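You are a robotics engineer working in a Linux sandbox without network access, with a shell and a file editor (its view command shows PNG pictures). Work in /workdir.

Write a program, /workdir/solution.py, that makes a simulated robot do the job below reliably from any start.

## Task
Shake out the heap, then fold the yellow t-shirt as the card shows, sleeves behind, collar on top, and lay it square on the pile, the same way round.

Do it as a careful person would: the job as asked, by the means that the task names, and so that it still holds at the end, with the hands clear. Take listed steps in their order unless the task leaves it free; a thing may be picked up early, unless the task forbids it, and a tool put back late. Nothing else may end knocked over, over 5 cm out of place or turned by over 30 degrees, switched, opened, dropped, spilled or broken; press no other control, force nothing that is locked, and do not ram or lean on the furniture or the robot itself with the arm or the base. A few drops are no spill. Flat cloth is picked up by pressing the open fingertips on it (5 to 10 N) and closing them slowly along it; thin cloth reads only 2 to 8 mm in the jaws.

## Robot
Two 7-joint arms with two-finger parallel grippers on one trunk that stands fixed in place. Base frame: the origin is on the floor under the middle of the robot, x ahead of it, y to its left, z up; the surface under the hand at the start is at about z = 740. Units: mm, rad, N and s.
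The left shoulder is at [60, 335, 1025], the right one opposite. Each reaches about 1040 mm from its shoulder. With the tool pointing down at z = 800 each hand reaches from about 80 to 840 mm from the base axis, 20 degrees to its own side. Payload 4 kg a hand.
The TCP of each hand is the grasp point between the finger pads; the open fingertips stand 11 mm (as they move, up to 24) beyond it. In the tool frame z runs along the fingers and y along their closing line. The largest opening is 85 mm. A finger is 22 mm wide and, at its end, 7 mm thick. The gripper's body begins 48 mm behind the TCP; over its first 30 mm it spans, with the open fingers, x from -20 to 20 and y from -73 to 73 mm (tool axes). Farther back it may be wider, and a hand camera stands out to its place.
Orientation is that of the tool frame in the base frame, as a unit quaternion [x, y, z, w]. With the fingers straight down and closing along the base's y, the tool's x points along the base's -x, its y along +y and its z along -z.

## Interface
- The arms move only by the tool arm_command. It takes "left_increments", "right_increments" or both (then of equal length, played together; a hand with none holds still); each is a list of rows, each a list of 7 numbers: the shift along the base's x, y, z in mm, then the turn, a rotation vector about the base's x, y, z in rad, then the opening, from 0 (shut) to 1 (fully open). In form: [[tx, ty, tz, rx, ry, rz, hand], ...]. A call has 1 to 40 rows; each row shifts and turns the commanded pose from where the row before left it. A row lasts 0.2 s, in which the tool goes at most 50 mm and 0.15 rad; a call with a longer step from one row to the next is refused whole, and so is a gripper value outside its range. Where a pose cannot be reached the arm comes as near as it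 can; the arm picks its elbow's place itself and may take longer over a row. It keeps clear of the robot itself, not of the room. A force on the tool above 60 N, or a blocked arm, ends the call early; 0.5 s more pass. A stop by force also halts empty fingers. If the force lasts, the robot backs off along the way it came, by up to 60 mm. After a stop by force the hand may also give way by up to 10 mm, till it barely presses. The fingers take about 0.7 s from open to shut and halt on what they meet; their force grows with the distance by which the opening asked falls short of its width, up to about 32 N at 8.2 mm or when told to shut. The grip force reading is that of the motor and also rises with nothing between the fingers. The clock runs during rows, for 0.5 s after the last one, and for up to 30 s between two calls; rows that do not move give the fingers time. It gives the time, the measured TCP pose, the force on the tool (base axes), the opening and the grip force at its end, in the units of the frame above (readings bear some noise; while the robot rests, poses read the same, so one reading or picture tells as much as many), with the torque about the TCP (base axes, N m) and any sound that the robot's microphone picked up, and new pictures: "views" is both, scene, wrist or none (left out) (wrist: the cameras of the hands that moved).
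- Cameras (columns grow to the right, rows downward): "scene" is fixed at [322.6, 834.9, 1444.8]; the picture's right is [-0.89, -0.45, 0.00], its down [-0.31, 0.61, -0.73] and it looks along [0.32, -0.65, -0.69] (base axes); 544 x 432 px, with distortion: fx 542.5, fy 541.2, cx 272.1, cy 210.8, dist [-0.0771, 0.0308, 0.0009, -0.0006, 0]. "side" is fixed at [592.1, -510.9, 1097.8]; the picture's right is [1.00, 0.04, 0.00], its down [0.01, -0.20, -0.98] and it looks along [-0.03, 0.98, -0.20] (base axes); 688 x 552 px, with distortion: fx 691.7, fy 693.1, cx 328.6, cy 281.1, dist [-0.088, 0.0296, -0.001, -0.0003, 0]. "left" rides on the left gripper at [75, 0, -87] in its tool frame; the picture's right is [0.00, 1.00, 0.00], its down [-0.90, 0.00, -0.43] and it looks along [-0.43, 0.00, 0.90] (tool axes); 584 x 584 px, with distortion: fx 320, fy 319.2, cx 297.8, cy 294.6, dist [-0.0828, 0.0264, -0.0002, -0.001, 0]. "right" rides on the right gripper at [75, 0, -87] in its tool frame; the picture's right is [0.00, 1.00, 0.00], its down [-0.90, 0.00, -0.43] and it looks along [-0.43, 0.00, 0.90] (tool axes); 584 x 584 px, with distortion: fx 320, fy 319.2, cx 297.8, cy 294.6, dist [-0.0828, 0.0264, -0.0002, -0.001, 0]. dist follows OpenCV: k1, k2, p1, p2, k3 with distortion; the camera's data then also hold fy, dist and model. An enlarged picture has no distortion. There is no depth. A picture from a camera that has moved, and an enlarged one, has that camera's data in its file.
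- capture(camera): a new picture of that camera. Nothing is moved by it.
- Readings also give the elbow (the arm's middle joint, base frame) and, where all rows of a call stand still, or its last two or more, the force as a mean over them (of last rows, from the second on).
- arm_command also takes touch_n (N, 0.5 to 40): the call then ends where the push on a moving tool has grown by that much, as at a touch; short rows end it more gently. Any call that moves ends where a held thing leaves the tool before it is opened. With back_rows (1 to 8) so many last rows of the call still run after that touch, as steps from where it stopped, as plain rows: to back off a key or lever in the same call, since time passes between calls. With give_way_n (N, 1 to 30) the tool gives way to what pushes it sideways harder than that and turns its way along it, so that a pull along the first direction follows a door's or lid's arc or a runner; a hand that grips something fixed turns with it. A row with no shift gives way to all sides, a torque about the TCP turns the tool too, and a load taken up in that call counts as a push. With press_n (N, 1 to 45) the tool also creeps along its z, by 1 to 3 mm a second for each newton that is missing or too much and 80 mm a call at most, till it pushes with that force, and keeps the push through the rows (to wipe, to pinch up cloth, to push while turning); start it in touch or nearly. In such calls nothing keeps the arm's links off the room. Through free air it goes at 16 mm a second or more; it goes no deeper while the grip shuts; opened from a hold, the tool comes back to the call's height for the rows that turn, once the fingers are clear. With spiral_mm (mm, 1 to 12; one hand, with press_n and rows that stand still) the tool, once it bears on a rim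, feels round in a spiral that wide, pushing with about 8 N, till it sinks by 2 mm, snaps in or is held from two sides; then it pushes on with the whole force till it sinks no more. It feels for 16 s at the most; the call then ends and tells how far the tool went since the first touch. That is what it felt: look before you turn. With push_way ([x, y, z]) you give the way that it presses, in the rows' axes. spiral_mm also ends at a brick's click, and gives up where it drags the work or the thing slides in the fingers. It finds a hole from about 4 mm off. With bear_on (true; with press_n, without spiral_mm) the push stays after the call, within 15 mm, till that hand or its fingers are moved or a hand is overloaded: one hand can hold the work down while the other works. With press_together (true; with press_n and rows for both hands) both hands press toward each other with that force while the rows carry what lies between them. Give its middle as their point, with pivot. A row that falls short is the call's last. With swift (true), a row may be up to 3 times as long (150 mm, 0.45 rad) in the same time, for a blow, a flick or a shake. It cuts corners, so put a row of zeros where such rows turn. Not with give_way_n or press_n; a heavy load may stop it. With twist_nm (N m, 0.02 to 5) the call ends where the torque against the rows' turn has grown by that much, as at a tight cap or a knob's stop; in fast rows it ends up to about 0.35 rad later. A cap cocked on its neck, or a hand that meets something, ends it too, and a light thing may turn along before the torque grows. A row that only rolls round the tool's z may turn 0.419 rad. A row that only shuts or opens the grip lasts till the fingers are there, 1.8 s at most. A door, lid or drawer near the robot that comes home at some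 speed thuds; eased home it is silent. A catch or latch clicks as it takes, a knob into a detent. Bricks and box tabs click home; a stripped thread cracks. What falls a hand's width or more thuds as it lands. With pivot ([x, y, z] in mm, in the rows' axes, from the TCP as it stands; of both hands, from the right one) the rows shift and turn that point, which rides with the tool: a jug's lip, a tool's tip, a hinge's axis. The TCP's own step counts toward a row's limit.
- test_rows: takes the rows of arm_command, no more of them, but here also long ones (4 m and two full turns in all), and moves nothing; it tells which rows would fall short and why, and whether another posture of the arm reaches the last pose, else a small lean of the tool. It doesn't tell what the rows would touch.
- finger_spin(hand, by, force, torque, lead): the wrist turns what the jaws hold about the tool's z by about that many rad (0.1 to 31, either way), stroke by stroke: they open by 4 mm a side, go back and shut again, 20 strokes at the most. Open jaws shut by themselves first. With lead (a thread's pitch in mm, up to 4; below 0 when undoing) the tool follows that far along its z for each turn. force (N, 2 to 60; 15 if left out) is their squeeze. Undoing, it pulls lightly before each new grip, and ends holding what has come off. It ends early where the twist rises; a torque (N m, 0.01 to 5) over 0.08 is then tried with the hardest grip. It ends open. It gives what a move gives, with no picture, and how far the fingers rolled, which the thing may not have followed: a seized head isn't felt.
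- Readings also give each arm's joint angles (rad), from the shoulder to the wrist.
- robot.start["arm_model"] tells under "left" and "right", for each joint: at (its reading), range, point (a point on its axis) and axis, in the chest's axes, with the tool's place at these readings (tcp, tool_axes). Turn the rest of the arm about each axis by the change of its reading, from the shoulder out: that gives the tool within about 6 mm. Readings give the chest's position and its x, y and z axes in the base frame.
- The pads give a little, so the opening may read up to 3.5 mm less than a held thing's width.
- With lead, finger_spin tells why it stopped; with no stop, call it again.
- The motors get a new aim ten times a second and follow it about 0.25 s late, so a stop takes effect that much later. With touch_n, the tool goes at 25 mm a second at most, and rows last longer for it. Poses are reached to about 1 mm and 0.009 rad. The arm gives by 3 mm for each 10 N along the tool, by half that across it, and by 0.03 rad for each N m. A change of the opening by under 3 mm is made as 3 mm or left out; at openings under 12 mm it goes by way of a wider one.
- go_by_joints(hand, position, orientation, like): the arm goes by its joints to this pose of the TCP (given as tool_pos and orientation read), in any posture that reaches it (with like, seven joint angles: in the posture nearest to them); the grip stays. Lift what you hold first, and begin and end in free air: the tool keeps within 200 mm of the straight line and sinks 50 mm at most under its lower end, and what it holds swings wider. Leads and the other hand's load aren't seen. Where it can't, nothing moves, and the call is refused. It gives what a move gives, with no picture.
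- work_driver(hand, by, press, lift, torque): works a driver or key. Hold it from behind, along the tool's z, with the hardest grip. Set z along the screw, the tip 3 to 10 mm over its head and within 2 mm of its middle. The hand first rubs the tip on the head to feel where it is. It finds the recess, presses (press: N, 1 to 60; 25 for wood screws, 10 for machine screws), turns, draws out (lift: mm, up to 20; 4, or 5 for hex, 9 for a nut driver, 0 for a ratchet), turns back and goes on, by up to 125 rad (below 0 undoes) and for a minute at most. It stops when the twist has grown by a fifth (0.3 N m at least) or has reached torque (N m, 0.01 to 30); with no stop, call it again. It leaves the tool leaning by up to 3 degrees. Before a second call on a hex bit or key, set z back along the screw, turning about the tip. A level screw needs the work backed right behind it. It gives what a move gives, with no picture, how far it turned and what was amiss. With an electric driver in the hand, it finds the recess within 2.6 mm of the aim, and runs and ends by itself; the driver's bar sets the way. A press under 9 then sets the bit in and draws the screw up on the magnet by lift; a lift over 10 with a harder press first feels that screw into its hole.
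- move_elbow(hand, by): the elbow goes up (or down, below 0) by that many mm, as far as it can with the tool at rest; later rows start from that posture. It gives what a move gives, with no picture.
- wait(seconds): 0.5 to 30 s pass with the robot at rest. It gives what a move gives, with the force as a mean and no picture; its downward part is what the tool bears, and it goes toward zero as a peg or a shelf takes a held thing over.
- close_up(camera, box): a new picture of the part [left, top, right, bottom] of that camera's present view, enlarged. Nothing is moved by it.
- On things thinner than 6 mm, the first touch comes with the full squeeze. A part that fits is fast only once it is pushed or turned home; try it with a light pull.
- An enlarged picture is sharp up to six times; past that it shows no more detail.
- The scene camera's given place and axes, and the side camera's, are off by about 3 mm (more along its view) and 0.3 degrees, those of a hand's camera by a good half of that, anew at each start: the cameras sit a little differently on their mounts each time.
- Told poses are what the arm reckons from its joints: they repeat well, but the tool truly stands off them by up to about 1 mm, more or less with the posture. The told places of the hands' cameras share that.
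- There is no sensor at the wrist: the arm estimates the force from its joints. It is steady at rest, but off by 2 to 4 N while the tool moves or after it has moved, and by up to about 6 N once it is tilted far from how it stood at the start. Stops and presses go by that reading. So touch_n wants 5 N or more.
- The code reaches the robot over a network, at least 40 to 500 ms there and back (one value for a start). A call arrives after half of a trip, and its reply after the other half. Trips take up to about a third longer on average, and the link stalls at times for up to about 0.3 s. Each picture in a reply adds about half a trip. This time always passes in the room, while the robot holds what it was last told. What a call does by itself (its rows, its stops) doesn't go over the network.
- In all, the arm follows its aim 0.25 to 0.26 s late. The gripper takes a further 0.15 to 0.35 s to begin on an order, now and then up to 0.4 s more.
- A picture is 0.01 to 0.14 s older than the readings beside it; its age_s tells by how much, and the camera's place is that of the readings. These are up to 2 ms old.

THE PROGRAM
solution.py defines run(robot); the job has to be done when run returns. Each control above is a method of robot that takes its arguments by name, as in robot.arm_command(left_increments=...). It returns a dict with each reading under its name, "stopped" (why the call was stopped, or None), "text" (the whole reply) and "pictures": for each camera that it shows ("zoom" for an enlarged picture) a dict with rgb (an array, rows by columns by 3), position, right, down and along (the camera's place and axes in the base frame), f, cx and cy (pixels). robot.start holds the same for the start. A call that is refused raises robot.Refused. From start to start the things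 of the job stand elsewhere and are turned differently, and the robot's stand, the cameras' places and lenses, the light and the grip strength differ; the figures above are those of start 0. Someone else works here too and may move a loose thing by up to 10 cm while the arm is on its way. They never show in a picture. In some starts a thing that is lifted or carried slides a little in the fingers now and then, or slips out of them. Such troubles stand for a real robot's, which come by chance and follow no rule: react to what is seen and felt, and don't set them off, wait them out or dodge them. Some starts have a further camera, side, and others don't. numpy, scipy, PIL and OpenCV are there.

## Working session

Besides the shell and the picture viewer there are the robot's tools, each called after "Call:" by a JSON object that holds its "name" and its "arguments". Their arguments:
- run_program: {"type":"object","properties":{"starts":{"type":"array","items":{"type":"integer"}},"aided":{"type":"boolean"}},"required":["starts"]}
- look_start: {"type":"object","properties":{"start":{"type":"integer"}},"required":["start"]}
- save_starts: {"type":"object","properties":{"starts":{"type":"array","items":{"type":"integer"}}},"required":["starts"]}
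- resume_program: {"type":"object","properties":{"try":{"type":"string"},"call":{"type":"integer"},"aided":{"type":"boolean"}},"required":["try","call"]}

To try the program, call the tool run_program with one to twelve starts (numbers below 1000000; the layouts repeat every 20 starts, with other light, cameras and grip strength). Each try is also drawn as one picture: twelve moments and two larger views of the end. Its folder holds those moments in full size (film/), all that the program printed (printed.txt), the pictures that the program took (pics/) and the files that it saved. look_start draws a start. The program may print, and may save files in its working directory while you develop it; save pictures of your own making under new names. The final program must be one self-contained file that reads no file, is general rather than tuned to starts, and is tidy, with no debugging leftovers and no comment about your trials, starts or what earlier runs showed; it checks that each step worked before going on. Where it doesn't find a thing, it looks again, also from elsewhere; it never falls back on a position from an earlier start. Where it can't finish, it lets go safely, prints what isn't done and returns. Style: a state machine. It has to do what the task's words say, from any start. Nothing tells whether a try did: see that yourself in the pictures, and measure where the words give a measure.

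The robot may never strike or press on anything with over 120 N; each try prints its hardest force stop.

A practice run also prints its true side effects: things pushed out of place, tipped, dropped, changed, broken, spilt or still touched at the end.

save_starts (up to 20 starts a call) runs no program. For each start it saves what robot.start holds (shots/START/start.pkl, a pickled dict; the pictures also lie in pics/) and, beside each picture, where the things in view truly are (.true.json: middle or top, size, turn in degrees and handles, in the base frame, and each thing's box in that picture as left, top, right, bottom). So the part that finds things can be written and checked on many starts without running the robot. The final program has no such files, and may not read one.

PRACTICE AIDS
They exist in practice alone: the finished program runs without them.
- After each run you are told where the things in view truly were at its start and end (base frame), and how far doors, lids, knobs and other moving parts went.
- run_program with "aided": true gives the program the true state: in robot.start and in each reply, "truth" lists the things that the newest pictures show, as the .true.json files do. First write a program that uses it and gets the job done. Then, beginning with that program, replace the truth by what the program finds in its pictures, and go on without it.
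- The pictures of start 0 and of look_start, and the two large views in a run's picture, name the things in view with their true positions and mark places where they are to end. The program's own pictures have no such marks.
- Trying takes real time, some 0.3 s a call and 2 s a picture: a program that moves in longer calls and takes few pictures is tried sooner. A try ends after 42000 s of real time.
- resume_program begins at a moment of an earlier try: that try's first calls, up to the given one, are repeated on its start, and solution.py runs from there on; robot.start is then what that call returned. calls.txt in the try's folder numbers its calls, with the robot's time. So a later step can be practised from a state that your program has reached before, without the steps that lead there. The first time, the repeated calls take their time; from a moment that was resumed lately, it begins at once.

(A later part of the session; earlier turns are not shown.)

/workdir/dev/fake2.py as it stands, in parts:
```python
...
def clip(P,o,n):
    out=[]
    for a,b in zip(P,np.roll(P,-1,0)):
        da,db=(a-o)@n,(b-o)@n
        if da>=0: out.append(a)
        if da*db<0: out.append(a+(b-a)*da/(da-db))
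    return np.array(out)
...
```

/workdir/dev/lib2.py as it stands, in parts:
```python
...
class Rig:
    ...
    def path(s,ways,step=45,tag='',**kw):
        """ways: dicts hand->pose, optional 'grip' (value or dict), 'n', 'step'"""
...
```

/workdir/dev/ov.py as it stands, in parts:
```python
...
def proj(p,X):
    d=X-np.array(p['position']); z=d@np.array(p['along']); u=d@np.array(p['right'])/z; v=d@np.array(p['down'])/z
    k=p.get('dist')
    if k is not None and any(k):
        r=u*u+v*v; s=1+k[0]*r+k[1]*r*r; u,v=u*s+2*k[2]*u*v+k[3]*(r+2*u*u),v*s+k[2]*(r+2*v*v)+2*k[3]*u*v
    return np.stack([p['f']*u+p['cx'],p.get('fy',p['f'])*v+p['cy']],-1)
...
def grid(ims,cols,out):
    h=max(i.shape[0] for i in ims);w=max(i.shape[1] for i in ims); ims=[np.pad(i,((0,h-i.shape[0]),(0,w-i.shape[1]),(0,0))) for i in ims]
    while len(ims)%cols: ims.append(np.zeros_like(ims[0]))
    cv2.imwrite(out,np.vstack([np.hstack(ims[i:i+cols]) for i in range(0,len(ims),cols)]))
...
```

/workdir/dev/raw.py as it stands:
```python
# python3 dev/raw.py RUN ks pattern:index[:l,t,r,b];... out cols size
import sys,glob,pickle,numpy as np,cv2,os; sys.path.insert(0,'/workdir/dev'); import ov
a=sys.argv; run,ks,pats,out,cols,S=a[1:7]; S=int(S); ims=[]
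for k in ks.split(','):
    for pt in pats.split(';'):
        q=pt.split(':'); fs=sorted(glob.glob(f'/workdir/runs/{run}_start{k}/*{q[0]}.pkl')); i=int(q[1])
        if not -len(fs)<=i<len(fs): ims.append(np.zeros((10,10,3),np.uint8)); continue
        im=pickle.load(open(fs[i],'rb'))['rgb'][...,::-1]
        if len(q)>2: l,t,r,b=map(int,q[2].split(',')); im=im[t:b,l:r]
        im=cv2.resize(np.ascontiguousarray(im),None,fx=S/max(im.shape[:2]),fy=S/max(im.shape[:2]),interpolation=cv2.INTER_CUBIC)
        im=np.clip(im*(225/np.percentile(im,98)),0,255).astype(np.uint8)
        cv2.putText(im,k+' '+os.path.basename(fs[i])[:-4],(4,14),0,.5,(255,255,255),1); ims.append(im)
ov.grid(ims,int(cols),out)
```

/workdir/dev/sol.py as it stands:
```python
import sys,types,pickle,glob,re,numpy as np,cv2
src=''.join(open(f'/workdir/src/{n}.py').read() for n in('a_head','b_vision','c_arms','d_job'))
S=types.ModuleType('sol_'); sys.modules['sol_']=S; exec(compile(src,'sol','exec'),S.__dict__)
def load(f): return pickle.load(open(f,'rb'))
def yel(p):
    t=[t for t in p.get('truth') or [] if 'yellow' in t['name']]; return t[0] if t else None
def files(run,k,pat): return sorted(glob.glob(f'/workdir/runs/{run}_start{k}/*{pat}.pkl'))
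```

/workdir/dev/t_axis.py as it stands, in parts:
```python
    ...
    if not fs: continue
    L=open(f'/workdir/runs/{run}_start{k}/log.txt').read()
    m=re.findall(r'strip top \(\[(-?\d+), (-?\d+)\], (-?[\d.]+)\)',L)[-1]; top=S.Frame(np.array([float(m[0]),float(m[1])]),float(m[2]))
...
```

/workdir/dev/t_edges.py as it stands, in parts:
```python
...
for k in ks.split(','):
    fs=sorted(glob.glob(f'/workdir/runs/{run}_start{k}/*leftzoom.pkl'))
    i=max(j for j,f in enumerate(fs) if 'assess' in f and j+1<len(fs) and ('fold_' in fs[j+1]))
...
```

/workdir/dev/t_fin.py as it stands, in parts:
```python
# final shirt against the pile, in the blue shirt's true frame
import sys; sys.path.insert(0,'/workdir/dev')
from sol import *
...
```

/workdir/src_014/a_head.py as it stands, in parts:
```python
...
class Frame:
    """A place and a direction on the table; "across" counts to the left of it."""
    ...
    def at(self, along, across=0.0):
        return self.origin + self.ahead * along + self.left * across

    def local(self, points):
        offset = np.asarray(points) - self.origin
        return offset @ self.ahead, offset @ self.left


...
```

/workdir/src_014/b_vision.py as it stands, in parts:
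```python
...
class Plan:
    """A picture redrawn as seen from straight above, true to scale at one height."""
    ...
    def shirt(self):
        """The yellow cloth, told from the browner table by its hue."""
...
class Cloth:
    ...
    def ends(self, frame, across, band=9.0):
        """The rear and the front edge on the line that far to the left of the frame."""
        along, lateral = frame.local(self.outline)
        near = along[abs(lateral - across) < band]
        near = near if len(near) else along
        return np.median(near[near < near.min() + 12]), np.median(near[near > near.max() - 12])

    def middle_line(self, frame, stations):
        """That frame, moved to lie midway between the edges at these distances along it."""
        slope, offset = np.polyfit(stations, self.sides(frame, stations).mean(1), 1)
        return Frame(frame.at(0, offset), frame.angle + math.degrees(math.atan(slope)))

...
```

```bash
cd /workdir && cat dev/ov.py; grep -n -A12 "strip top" runs/014_start92/log.txt | cut -c1-260
```

```text
import sys,pickle,numpy as np,cv2,os
def proj(p,X):
    d=X-np.array(p['position']); z=d@np.array(p['along']); u=d@np.array(p['right'])/z; v=d@np.array(p['down'])/z
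    k=p.get('dist')
    if k is not None and any(k):
        r=u*u+v*v; s=1+k[0]*r+k[1]*r*r; u,v=u*s+2*k[2]*u*v+k[3]*(r+2*u*u),v*s+k[2]*(r+2*v*v)+2*k[3]*u*v
    return np.stack([p['f']*u+p['cx'],p.get('fy',p['f'])*v+p['cy']],-1)
def ortho(p,x0,x1,y0,y1,s=1.0,z=742):
    xs=x1-np.arange(int((x1-x0)*s))/s; ys=y1-np.arange(int((y1-y0)*s))/s
    X=np.stack([*np.meshgrid(xs,ys,indexing='ij'),np.full((len(xs),len(ys)),z)],-1); m=proj(p,X).astype(np.float32)
    return cv2.remap(np.asarray(p['rgb']).astype(np.uint8),m[...,0],m[...,1],cv2.INTER_CUBIC)
def view(f,box=(300,820,80,640),s=.9,z=742,grid=50,gain=True,marks=True):
    p=pickle.load(open(f,'rb')); x0,x1,y0,y1=box; im=ortho(p,*box,s,z)[...,::-1].copy()
    if gain: im=np.clip(im*(215/np.percentile(im[...,1:],98)),0,255).astype(np.uint8)
    px=lambda x,y:(int(round((y1-y)*s)),int(round((x1-x)*s)))
    for x in range(-(-x0//grid)*grid,x1,grid):
        cv2.putText(im,str(x),(0,px(x,0)[1]+4),0,.33,(255,255,255),1)
        for y in range(-(-y0//grid)*grid,y1,grid): cv2.drawMarker(im,px(x,y),(255,255,255),cv2.MARKER_CROSS,4)
    for y in range(-(-y0//grid)*grid,y1,grid): cv2.putText(im,str(y),(px(0,y)[0]-10,im.shape[0]-3),0,.33,(255,255,255),1)
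    t=[t for t in p.get('truth') or [] if 'yellow' in t['name']]
    lab=f.split('/')[-2].split('start')[1]+' '+os.path.basename(f)[:-4].replace('_zoom','')
    if t and marks:
        t=t[0]; lab+=f" top{t['top_z']:.0f}"
        for c in t['own_corners']+[t['neck']]: cv2.circle(im,px(*c[:2]),2,(0,0,255),-1)
    cv2.putText(im,lab,(30,14),0,.5,(0,0,0),3);cv2.putText(im,lab,(30,14),0,.5,(255,255,255),1)
    return im
def grid(ims,cols,out):
    h=max(i.shape[0] for i in ims);w=max(i.shape[1] for i in ims); ims=[np.pad(i,((0,h-i.shape[0]),(0,w-i.shape[1]),(0,0))) for i in ims]
    while len(ims)%cols: ims.append(np.zeros_like(ims[0]))
    cv2.imwrite(out,np.vstack([np.hstack(ims[i:i+cols]) for i in range(0,len(ims),cols)]))
if __name__=='__main__':
    a=sys.argv; run,ks,names,out,cols=a[1:6]; box=tuple(map(int,a[6].split(','))) if len(a)>6 else (300,820,80,640); s=float(a[7]) if len(a)>7 else .9; z=float(a[8]) if len(a)>8 else 742
    fs=[f'/workdir/runs/{run}_start{k}/{n}.pkl' for k in ks.split(',') for n in names.split(',')]
    grid([view(f,box,s,z) for f in fs if os.path.exists(f)],int(cols),out)
71:     strip top ([335, 404], -10.6) [[-74, -88, -88, -88, -87, -86, -87, -89, -88, -85, -81], [52, 88, 90, 86, 87, 87, 87, 86, 86, 83, 71]]
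72-     targets {'left': [774, 371, 743, 79, 0, 2], 'right': [758, 262, 743, 73, 15, 50]}
73-[fold_hem.pinch] #73 t=153 real=3070 l:[772,370,748] F[0,-3,1] w35.5 g1 J[-0.0,1.3,0.2,0.5,-0.1,1.4,-1.3] r:[759,259,754] F[-2,-1,3] w35.9 g0 J[0.5,1.4,0.1,0.5,-1.1,0.7,1.4]
74-[fold_hem.pinch] #74 t=155 real=3169 l:[773,370,747] F[-1,-2,8] w2.9 g33 J[-0.0,1.3,0.2,0.5,-0.1,1.4,-1.3] r:[759,261,754] F[-3,0,6] w2.5 g34 J[0.5,1.4,0.1,0.5,-1.1,0.7,1.4]
75-[fold_hem] #75 t=159 real=3328 l:[373,451,785] F[-1,-2,0] w2.9 g34 J[-0.5,0.6,0.0,2.0,-0.3,0.7,-0.6] r:[354,342,783] F[0,0,0] w2.5 g34 J[1.3,1.0,0.4,1.1,-0.7,0.8,0.8]
76-[fold_hem.let_go] #76 t=162 real=3430 l:[359,454,886] F[1,-2,0] w35.9 g0 J[-0.5,0.4,0.1,2.0,-0.2,1.0,-0.6] r:[340,344,883] F[-1,0,-1] w36.5 g0 J[1.3,0.9,0.5,1.0,-0.6,1.0,0.7]
77-[fold_hem.look] #77 t=166 real=3448 l:[491,364,1195] F[0,-1,1] w85.1 g0 J[-0.2,0.2,-0.2,1.1,0.0,1.7,0.0] r:[470,-152,1012] F[-2,0,0] w85.1 g0 J[1.1,0.4,1.0,1.6,-0.3,1.3,0.5]
78-     truth 31_fold_hem_leftzoom {'corners': [[564, 440, 767], [357, 461, 754], [335, 336, 755], [538, 276, 754]], 'top_z': 781.0, 'own_corners': [[349, 404, 742], [364, 368, 744], [409, 364, 752], [435, 351, 758]], 'lies_open': 0.25, 'neck': [367, 385, 742]
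79-     packet ([452, 385], -12.6, 221, 179)
80-[turn_over.find_pile] #81 t=169 real=3468 r:[440,-63,1104] F[-1,0,-1] w85.1 g0 J[1.4,0.4,1.2,1.3,-0.3,1.5,-0.3]
81-[turn_over.find_pile.view_pile] #83 t=171 real=3477 r:[448,-137,1123] F[0,2,0] w85.1 g0 J[1.3,0.3,1.2,1.4,-0.3,1.5,-0.2]
82-     truth 34_turn_over_rightzoom {'corners': [[564, 440, 767], [357, 461, 754], [335, 336, 755], [538, 276, 754]], 'top_z': 781.0, 'own_corners': [[349, 404, 742], [364, 368, 744], [409, 364, 752], [435, 351, 758]], 'lies_open': 0.25, 'neck': [367, 385, 74
83-[turn_over.find_pile.view_pile] #86 t=173 real=3490 r:[449,-6,1123] F[-1,1,0] w85.1 g0 J[1.3,0.5,1.1,1.1,-0.4,1.7,-0.4]
```

```bash
cd /workdir && cat > dev/t_pack.py <<'E'
# packet drawn in the strip's frame, with the strip's outline (blue) and its mirror about the fold (green)
import sys; sys.path.insert(0,'/workdir/dev')
from sol import *
import ov
run,ks,out=sys.argv[1:4]; ims=[]; s=1.25
for k in ks.split(','):
    log=open(f'/workdir/runs/{run}_start{k}/log.txt').read(); m=re.findall(r'strip top \(\[(\d+), (\d+)\], ([-\d.]+)\)',log)
    if not m: continue
    x,y,a=map(float,m[-1]); F=S.Frame(np.array([x,y]),a)
    fs=sorted(glob.glob(f'/workdir/runs/{run}_start{k}/*leftzoom.pkl')); i=max(j for j,f in enumerate(fs) if 'fold_hem' in f)
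    al=250-np.arange(int(290*s))/s; ac=130-np.arange(int(260*s))/s; A,C=np.meshgrid(al,ac,indexing='ij')
    X=np.dstack([F.origin+A[...,None]*F.ahead+C[...,None]*F.left,A*0+756]); p=load(fs[i])
    im=cv2.remap(np.asarray(p['rgb']).astype(np.uint8),ov.proj(p,X).astype(np.float32),None,cv2.INTER_CUBIC)[...,::-1]
    im=np.clip(im*(225/np.percentile(im[...,1:],98)),0,255).astype(np.uint8).copy()
    o=np.array(F.local(S.Plan(load(fs[i-1]),746).shirt().outline)).T
    for u,v in o[::3]:
        col=(255,0,0) if u<218 else (0,120,0); u=u if u<218 else 436-u
        cv2.circle(im,(int((130-v)*s),int((250-u)*s)),0,col,-1)
    cv2.line(im,(int(130*s),0),(int(130*s),15),(0,0,255)); cv2.putText(im,k,(4,16),0,.6,(255,255,255),2); ims.append(im)
ov.grid(ims,4,out)
E
python3 dev/t_pack.py 014 80,82,87,88,92,84,81,85,89,91,98,99 out/a.png
```

```text
(no output)
```

View /workdir/out/a.png

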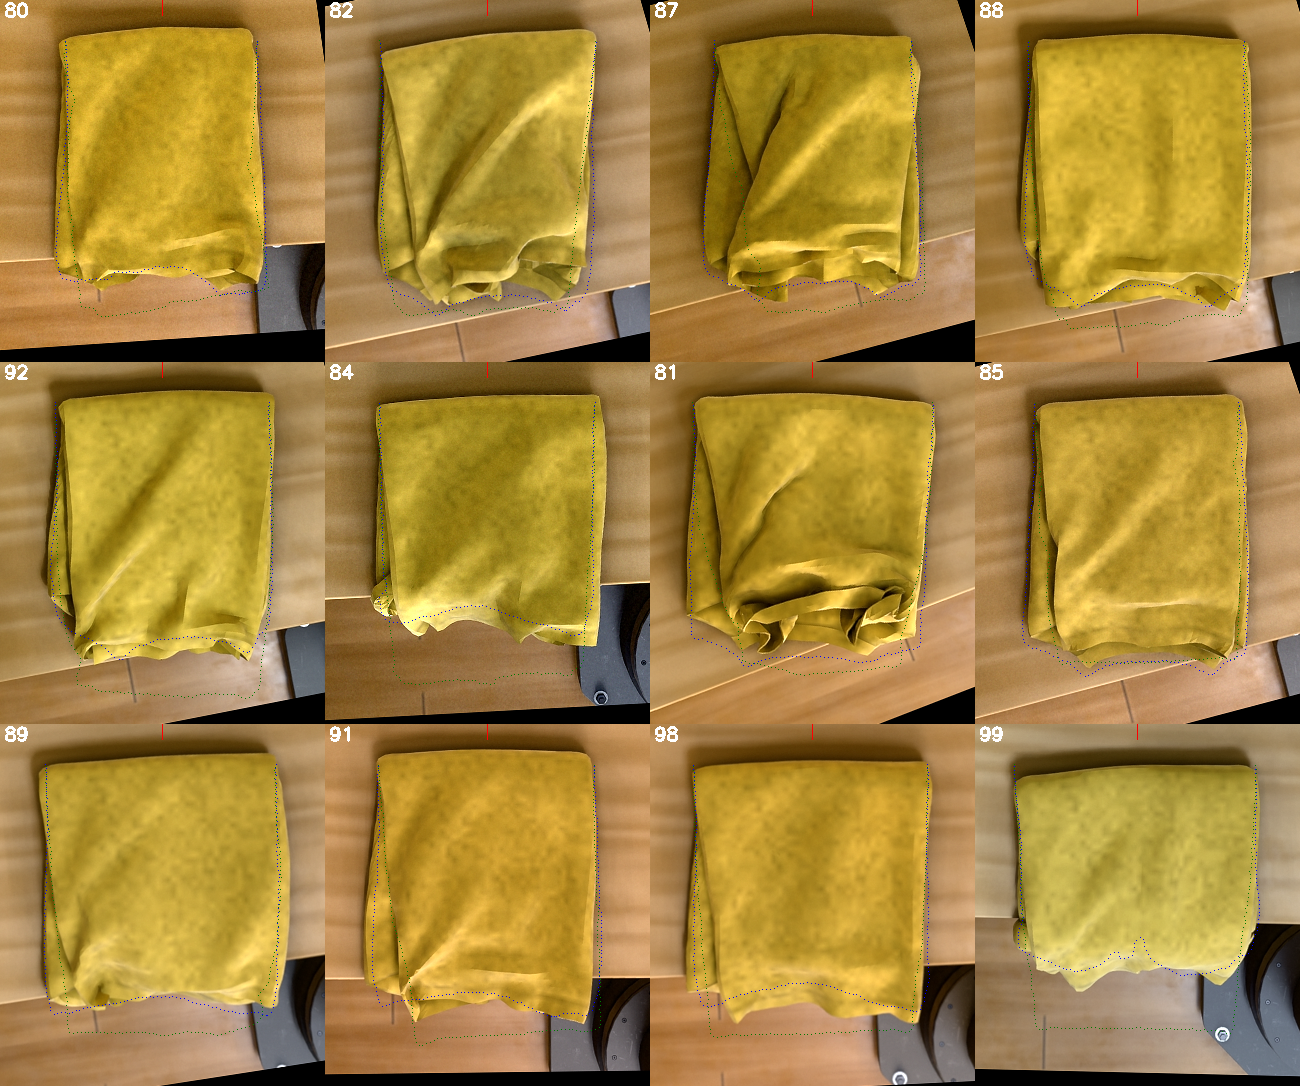

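```bash
cd /workdir && cat > dev/t_skew.py <<'E'
import sys; sys.path.insert(0,'/workdir/dev')
from sol import *
run,ks=sys.argv[1:3]
for k in ks.split(','):
    log=open(f'/workdir/runs/{run}_start{k}/log.txt').read(); m=list(re.finditer(r'strip top \(\[(\d+), (\d+)\], ([-\d.]+)\).*\n\s+targets (.*)',log))
    if not m: continue
    x,y,a=map(float,m[-1].groups()[:3]); F=S.Frame(np.array([x,y]),a); T=eval(m[-1].group(4)); g=np.array(F.local(np.array([T['left'][:2],T['right'][:2]]))).T
    fs=sorted(glob.glob(f'/workdir/runs/{run}_start{k}/*leftzoom.pkl')); i=max(j for j,f in enumerate(fs) if 'fold_hem' in f)
    c=S.Plan(load(fs[i]),756).shirt(); st=np.arange(-60,61,15.); sl,of=np.polyfit(st,[c.ends(F,s)[1] for s in st],1)
    ax=c.middle_line(F,of-np.arange(20.0,171.0,10.0))
    m=list(re.finditer(r'targets (.*)\n\[turn_over',log)); G=eval(m[-1].group(1)) if m else None
    print(k,'grips',g.round().astype(int).tolist(),'dAlong',round(g[0,0]-g[1,0]),'mid',round(g[:,1].mean()),'leans',[round(np.hypot(*T[h][4:])) for h in T],'yaw',[round(T[h][3]-a-90) for h in T],f'fold {of:.0f} skew {-np.degrees(sl):.1f} axis {ax.angle-a:.1f} off {F.local(ax.at(200))[1]:.0f}')
E
python3 dev/t_skew.py 014 80,82,87,88,92,84,81,85,89,91,98,99; python3 dev/raw.py 014 82,84,87,98 "turn_over_left:0;turn_over_left:1;turn_over_side:0;turn_over_side:1" out/a.png 4 380
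```

```text
80 grips [[427, 47], [408, -63]] dAlong 19 mid -8 leans [16, 52] yaw [0, -6] fold 227 skew 2.0 axis 0.2 off 3
82 grips [[427, 61], [424, -49]] dAlong 3 mid 6 leans [8, 56] yaw [0, -3] fold 222 skew 6.0 axis -2.3 off -0
87 grips [[424, 32], [414, -78]] dAlong 10 mid -23 leans [8, 58] yaw [0, 0] fold 221 skew 2.0 axis -2.3 off -4
88 grips [[437, 46], [427, -64]] dAlong 10 mid -9 leans [6, 52] yaw [0, -3] fold 221 skew 0.9 axis -1.7 off -2
92 grips [[438, 48], [442, -62]] dAlong -4 mid -7 leans [2, 52] yaw [0, -6] fold 225 skew 2.2 axis -3.2 off -3
84 grips [[432, 54], [423, -56]] dAlong 8 mid -1 leans [16, 52] yaw [0, -6] fold 222 skew 2.3 axis -1.7 off -4
81 grips [[406, 50], [409, -60]] dAlong -3 mid -5 leans [6, 60] yaw [0, 0] fold 224 skew -1.1 axis -4.7 off -2
85 grips [[415, 49], [411, -61]] dAlong 3 mid -6 leans [4, 44] yaw [0, 0] fold 221 skew 2.7 axis -0.9 off -3
89 grips [[422, 54], [421, -56]] dAlong 1 mid -1 leans [16, 40] yaw [0, 0] fold 224 skew 3.4 axis 1.5 off 0
91 grips [[426, 40], [419, -70]] dAlong 7 mid -15 leans [16, 48] yaw [0, -12] fold 229 skew 0.0 axis -2.7 off 2
98 grips [[423, 56], [419, -54]] dAlong 4 mid 1 leans [16, 49] yaw [0, -6] fold 221 skew 0.2 axis -3.0 off -0
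99 grips [[418, 57], [419, -53]] dAlong -1 mid 2 leans [16, 50] yaw [0, -6] fold 216 skew 2.4 axis 0.3 off 0
```

View /workdir/out/a.png

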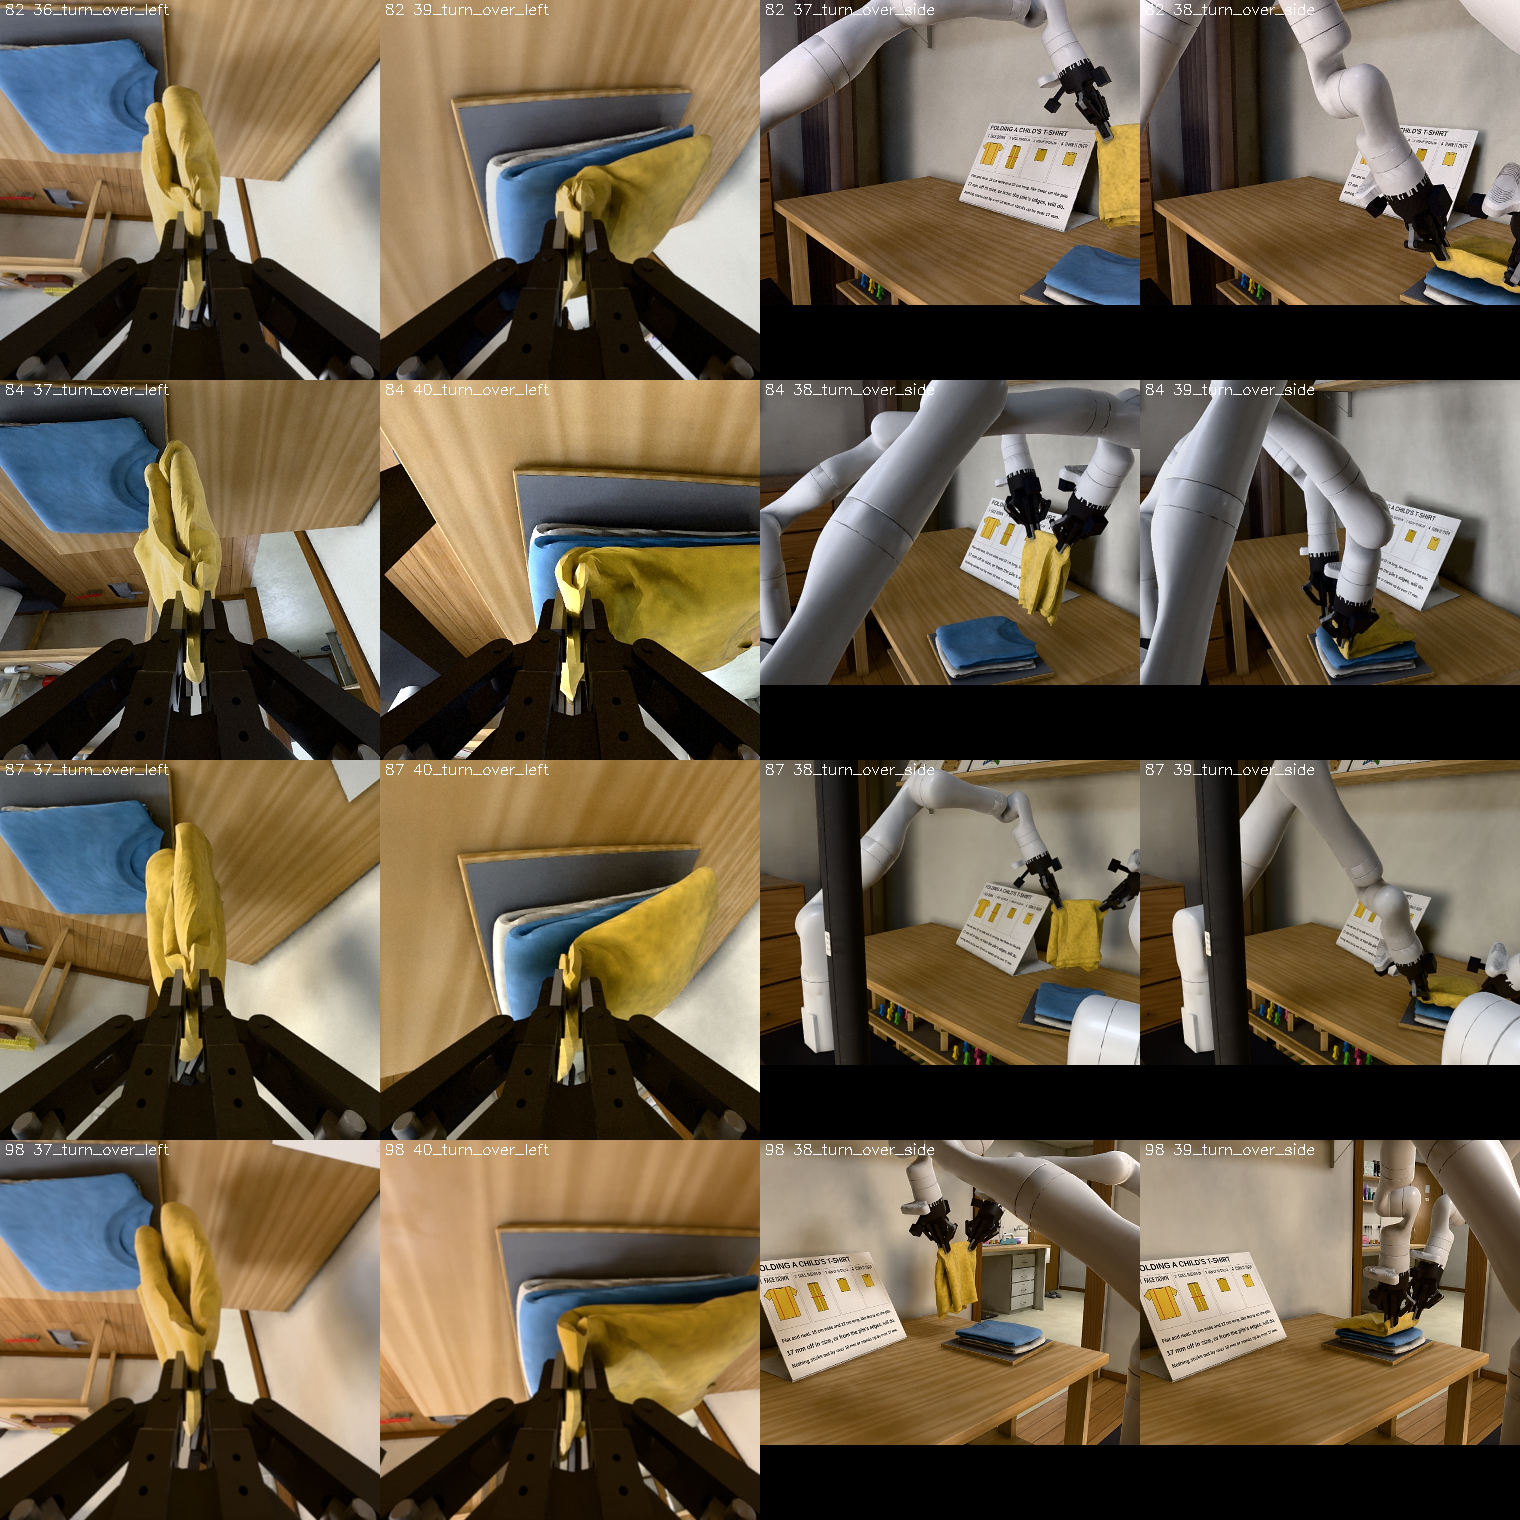

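```bash
cd /workdir && sed -n '/def take_fold/,$p' src_013/d_job.py; cat dev/fake2.py | head -80
```

```text
    def take_fold(self, toward_fold, level, grip, thickness=1.0):
        """Pinch the packet's fold with both hands; tells its middle line and the hands' poses."""
        opening, inset = grip
        fold = self.cloth.ends(toward_fold, 0, 50)[1]
        axis = self.cloth.middle_line(toward_fold, fold - np.arange(20.0, 171.0, 10.0))
        points = sorted(self.cloth.grip_points(axis, inset, self.PACKET_SPACING), key=lambda p: -p[1])
        targets = {hand: pinch_pose(hand, point, level, wrap(axis.angle, 180) + 90, tilt)
                   for hand, point, tilt in zip(HANDS, points, self.PACKET_TILTS)}
        self.arms.pinch(targets, opening, thickness=thickness)
        return axis, targets

    def lay_on_pile(self, toward_fold, level):
        """Lift the packet by its fold and draw it onto the pile from the far side."""
        arms, pile = self.arms, self.pile
        opening, inset = self.PACKET_GRIP
        axis, targets = self.take_fold(toward_fold, level, self.PACKET_GRIP, 1.0 if arms.misses else 4.0)
        left, right = (targets[hand][:2] for hand in HANDS)
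        grip = Frame((left + right) / 2, wrap(axis.angle, 180))
        tilts = np.array([targets[hand][4:] @ grip.left for hand in HANDS])
        skew = (left - right) @ axis.ahead
        held = inset + opening / 2
        hanging = FOLDED_LENGTH + 10 - held
        high = self.pile_top + hanging + 35

        def over(frame, along, z, collar, toe=1.0, lean=0.0):
            """The hands' poses with the collar lying behind (-1), below (0) or ahead of them (1)."""
            leans = [frame.left * tilt + frame.ahead * lean
                     for tilt in tilts + np.array([-1, 1]) * self.PACKET_TOE * toe]
            poses = both(frame, along, z, self.PACKET_SPACING, [frame.angle + 90] * 2, leans)
            # Each hand keeps its own distance from the collar, so that the shirt hangs plumb.
            turn = math.pi / 2 * collar
            return {hand: shifted(poses[hand], frame.ahead * -math.sin(turn) * side * skew / 2,
                                  math.cos(turn) * side * skew / 2) for hand, side in zip(HANDS, (1, -1))}

        collar = -round(axis.ahead @ grip.ahead)
        arms.move(Way(over(grip, 8 * collar, level + 37, collar, 0), step=18),
                  Way(over(grip, 50 * collar, level + 132, collar / 2, 0.5)),
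                  Way(over(grip, 70 * collar, high, 0)), Way(over(pile, self.PILE_FAR, high, 0), step=35))
        arms.check_hold(HANDS)
        self.hovering()
        # The ends dip behind the pile; its edge then draws both halves taut.
        height, sweep, rise = self.PILE_RELEASE
        first, last = np.array([self.PILE_FAR, hanging - self.PILE_DIP]), np.array([held + self.PILE_NEAR, height])
        ways = []
        for part in np.linspace(0, 1, 9):
            along, z = first + (last - first) * part + [0, 0.63 * self.PILE_BOW * math.sin(math.pi * part)]
            ways.append(Way(over(pile, along, self.pile_top + z, part, 1 - part, self.PILE_LEAN * part), step=20))
        arms.move(*ways)
        arms.check_hold(HANDS)
        arms.let_go(HANDS, opening, pile.ahead * -sweep, rise)
        return State.INSPECT

    def turn_over(self):
        self.find_pile()
        self.arms.move(Way({"right": self.RIGHT_REST}))
        return self.lay_on_pile(self.top, TABLE + 8)

    def hovering(self):
        pass

    def look_on_pile(self):
        self.look_again = self.look_on_pile
        self.arms.move(Way({"left": pose((450, 420), 1050, 45)}, opening=FULL_OPENING))
        self.cloth = Plan(self.view_pile(self.pile.origin), self.pile_top + 16).shirt()
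        if self.cloth is None:
            raise Trouble("the shirt isn't on the pile")
        return self.cloth

    def inspect(self):
        cloth = self.look_on_pile()
        box = cloth.box(self.pile.angle)
        along, across = self.pile.local(box.origin)
        turn = wrap(box.angle - self.pile.angle)
        print(f"On the pile: {box.width:.0f} x {box.length:.0f}, at {along:.0f}, {across:.0f},"
              f" turn {turn:.0f}; neck {cloth.neckline(self.pile):.2f}.")
        if max(abs(along), abs(across), 2 * abs(turn)) > 8 and self.visits[State.STRAIGHTEN] < 2:
            return State.STRAIGHTEN
        return State.DONE

    def lay_again(self):
        box = self.cloth.box(self.pile.angle + 180)
        return self.lay_on_pile(box, self.pile_top + 10)

    def straighten(self):
        """Take the shirt by its fold and draw it to the pile's middle."""
        arms, pile = self.arms, self.pile
        box = self.cloth.box(pile.angle)
        grip = self.grip(self.NUDGE_GRIP)
        _, targets = self.take_fold(Frame(box.origin, box.angle + 180), self.pile_top + 10, grip)
        goal, turn = Frame(pile.at(7), pile.angle), wrap(pile.angle - box.angle)
        goals = {hand: pose(goal.at(*box.local(target[:2])), arms.pose[hand][2] + 10, target[3] + turn, target[4:])
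                 for hand, target in targets.items()}
        arms.move(Way(arms.offset(HANDS, up=10), step=10), Way(goals, step=6), Way(goals))
        arms.let_go(HANDS, grip[0], pile.ahead * -16, 4)
        return State.INSPECT


def run(robot):
    Job(robot).run()
# dry run with a scripted flat-fold shirt and synthetic pictures
import sys,os,pickle,json,copy,math,numpy as np,cv2
sys.path.insert(0,'/workdir/dev')
from fake import *
CARD={0:((769,564),(846,149)),1:((835,615),(705,215)),2:((862,600),(862,180)),3:((815,620),(750,205)),4:((742,530),(790,115)),5:((850,585),(785,175)),6:((797,565),(785,145)),7:((840,605),(730,220)),8:((860,600),(797,185)),9:((790,540),(800,120)),10:((805,595),(750,180)),11:((758,600),(800,190)),12:((813,545),(830,125)),13:((850,630),(722,225)),14:((795,650),(800,235)),15:((790,585),(775,170)),16:((825,520),(830,105)),17:((760,560),(820,145)),18:((745,540),(850,130)),19:((705,575),(800,160))}
HALF=[(0,55),(17,90),(30,150),(92,245),(160,205),(178,160),(440,160)]
SHIRT=np.array(HALF+[(u,-v) for u,v in HALF[::-1]]+[(12,0)],float)
U=lambda a:np.array([math.cos(math.radians(a)),math.sin(math.radians(a))])
def clip(P,o,n):
    out=[]
    for a,b in zip(P,np.roll(P,-1,0)):
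        da,db=(a-o)@n,(b-o)@n
        if da>=0: out.append(a)
        if da*db<0: out.append(a+(b-a)*da/(da-db))
    return np.array(out)
class Fake2(Fake):
    def __init__(s,k,verbose=False):
        Fake.__init__(s,k); s.k=k; s.st['stopped']=None; T=s.start['truth']
        b=[t for t in T if 'blue' in t['name']][0]; s.pile=(np.array(b['centre'][:2]),b['yaw']+90)
        y=[t for t in T if 'yellow' in t['name']][0]; c=np.array(y['own_corners'])[2:,:2]; e=(c[0]-c[1])/np.linalg.norm(c[0]-c[1]); n=np.array([-e[1],e[0]]); m=c.mean(0)
        s.polys=[np.array([c[0]+22*e+12*n,m+30*e+80*n,m-30*e+80*n,c[1]-22*e+12*n,c[1]-22*e-12*n,m-80*n,c[0]+22*e-12*n])]
        s.neck=None; s.z=742; s.held={}; s.phase=0; s.A=k in(0,2,3,4,7,8,12,14,15); s.face_up=not s.A; s.maxz=0
    def tip(s,h): return np.array(s.st[h+'_tool_pos'])+22*Rot.from_quat(s.st[h+'_orientation']).apply([0,0,1.])
    def place(s,hem,ang,cut=0):
        a,l=U(ang),U(ang+90); P=hem+np.outer(SHIRT[:,0]-440,a)+np.outer(SHIRT[:,1],l)
        s.polys=[clip(P,hem-a*(440-cut),a)] if cut else [P]
        return a,l
    def arm_command(s,**kw):
        before={h:s.tip(h) for h in SH}
        if 'press_n' in kw:
            for h in SH:
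                if h+'_increments' in kw: s.held[h]=s.tip(h)[:2]; s.w=85*kw[h+'_increments'][0][6]
        rel=[h for h in s.held if h+'_increments' in kw and 'press_n' not in kw and kw[h+'_increments'][0][6]>0]
        if rel:
            A=np.mean([s.held[h] for h in rel],0); B=np.mean([before[h][:2] for h in rel],0)
            if len(rel)==2: d=before['left'][:2]-before['right'][:2]; ang=math.degrees(math.atan2(d[1],d[0]))-90
            f=sys._getframe(); N=set()
            while f: N.add(f.f_code.co_name); f=f.f_back
            if 'pinch' in N: pass
            elif 'shake' in N:
                a,l=s.place(B+U(ang)*235,ang,150); s.neck=(B+U(ang)*(235-130),ang) if s.A else None; s.z=742
            elif 'spread' in N: s.place(B+U(ang)*34,ang); s.neck=None; s.hem=(B+U(ang)*34,ang); s.z=742
            elif 'fold_corner' in N:
                hem,ang=s.hem; a,l=U(ang),U(ang+90); g=np.sign((A-hem)@l); s.polys=[P for P in s.polys if abs((P.mean(0)-hem)@l-g*113)>20]
            elif 'fold_sleeve' in N:
                hem,ang=s.hem; a,l=U(ang),U(ang+90); g=np.sign((A-hem)@l); s.polys[0]=clip(s.polys[0],hem+l*g*88,-l*g); s.polys.append(np.array([hem+l*g*85-a*150,hem+l*g*85,hem+l*g*160-a*40]))
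            elif 'fold_hem' in N:
                n=(B-A)/np.linalg.norm(B-A); o=(A+B)/2
                if 'fold_hem' in N: o=o+n*s.w/4
                s.polys=[clip(s.polys[0],o,n)]
            else:
                a,l=U(ang),U(ang+90); c=B-a*(37 if 'turn_over' in N else 17)+a*110+l*(12 if 'turn_over' in N else 0); s.polys=[np.array([c+a*i*110+l*j*90 for i,j in((1,1),(1,-1),(-1,-1),(-1,1))])]; s.z=812; s.neck=(c+a*125,ang)
            s.held={}
        st=Fake.arm_command(s,**kw); st['stopped']=None; return st
    def go_by_joints(s,**kw): print('   go_by_joints',kw['hand']); return s.st
    def cam(s,h):
        q=Rot.from_quat(s.st[h+'_orientation']); p=np.array(s.st[h+'_tool_pos'])
        return dict(position=p+q.apply([75,0,-87]),right=q.apply([0,1,0.]),down=q.apply([-.9027,0,-.4303]),along=q.apply([-.4303,0,.9027]),f=320.,cx=292.,cy=292.)
    def render(s,c):
        im=np.zeros((584,584,3),np.uint8); im[:]=(90,90,95)
        def px(P,z):
            d=np.column_stack([P,np.broadcast_to(z,len(P))])-c['position']; w=np.maximum(d@c['along'],30)
            return np.int32(np.stack([c['f']*(d@c['right'])/w+c['cx'],c['f']*(d@c['down'])/w+c['cy']],-1)*16)
        fill=lambda P,z,col:cv2.fillPoly(im,[px(np.array(P,float),z)],col,cv2.LINE_AA,4)
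        def arc(o,ang,z,col): cv2.polylines(im,[px(np.array([o+60*U(ang+t) for t in range(100,261,5)]),z)],False,col,1,cv2.LINE_AA,4)
        fill([(347,-500),(347,1000),(950,1000),(950,-500)],740,(150,105,65))
        a,b=np.array(CARD[s.k],float); fill([a,b,b+[20,0],a+[20,0]],np.array([740,740,860,860]),(225,225,220))
        o,ang=s.pile; R=lambda L,W:[o+U(ang)*i*L/2+U(ang+90)*j*W/2 for i,j in((1,1),(1,-1),(-1,-1),(-1,1))]
        fill(R(240,240),754,(120,120,120)); fill(R(218,182),796,(60,90,170)); arc(o+U(ang)*120,ang,796,(35,55,110))
        for P in s.polys: fill(P,s.z,(220,190,50))
        if s.neck: arc(*s.neck,s.z,(160,135,35))
        return {**c,'rgb':np.clip(im+np.random.randn(584,584,3)*2,0,255).astype(np.uint8)}
    def capture(s,camera):
        if camera not in SH: raise Refused('no')
        return {'pictures':{camera:s.render(s.cam(camera))}}
    def close_up(s,camera,box):
        assert 0<=box[0]<box[2]<=584 and 0<=box[1]<box[3]<=584,box
        c=s.cam(camera); g=584/(box[2]-box[0]); c.update(f=c['f']*g,cx=(c['cx']-box[0])*g,cy=(c['cy']-box[1])*g)
        return {'pictures':{'zoom':s.render(c)}}
if __name__=='__main__':
```

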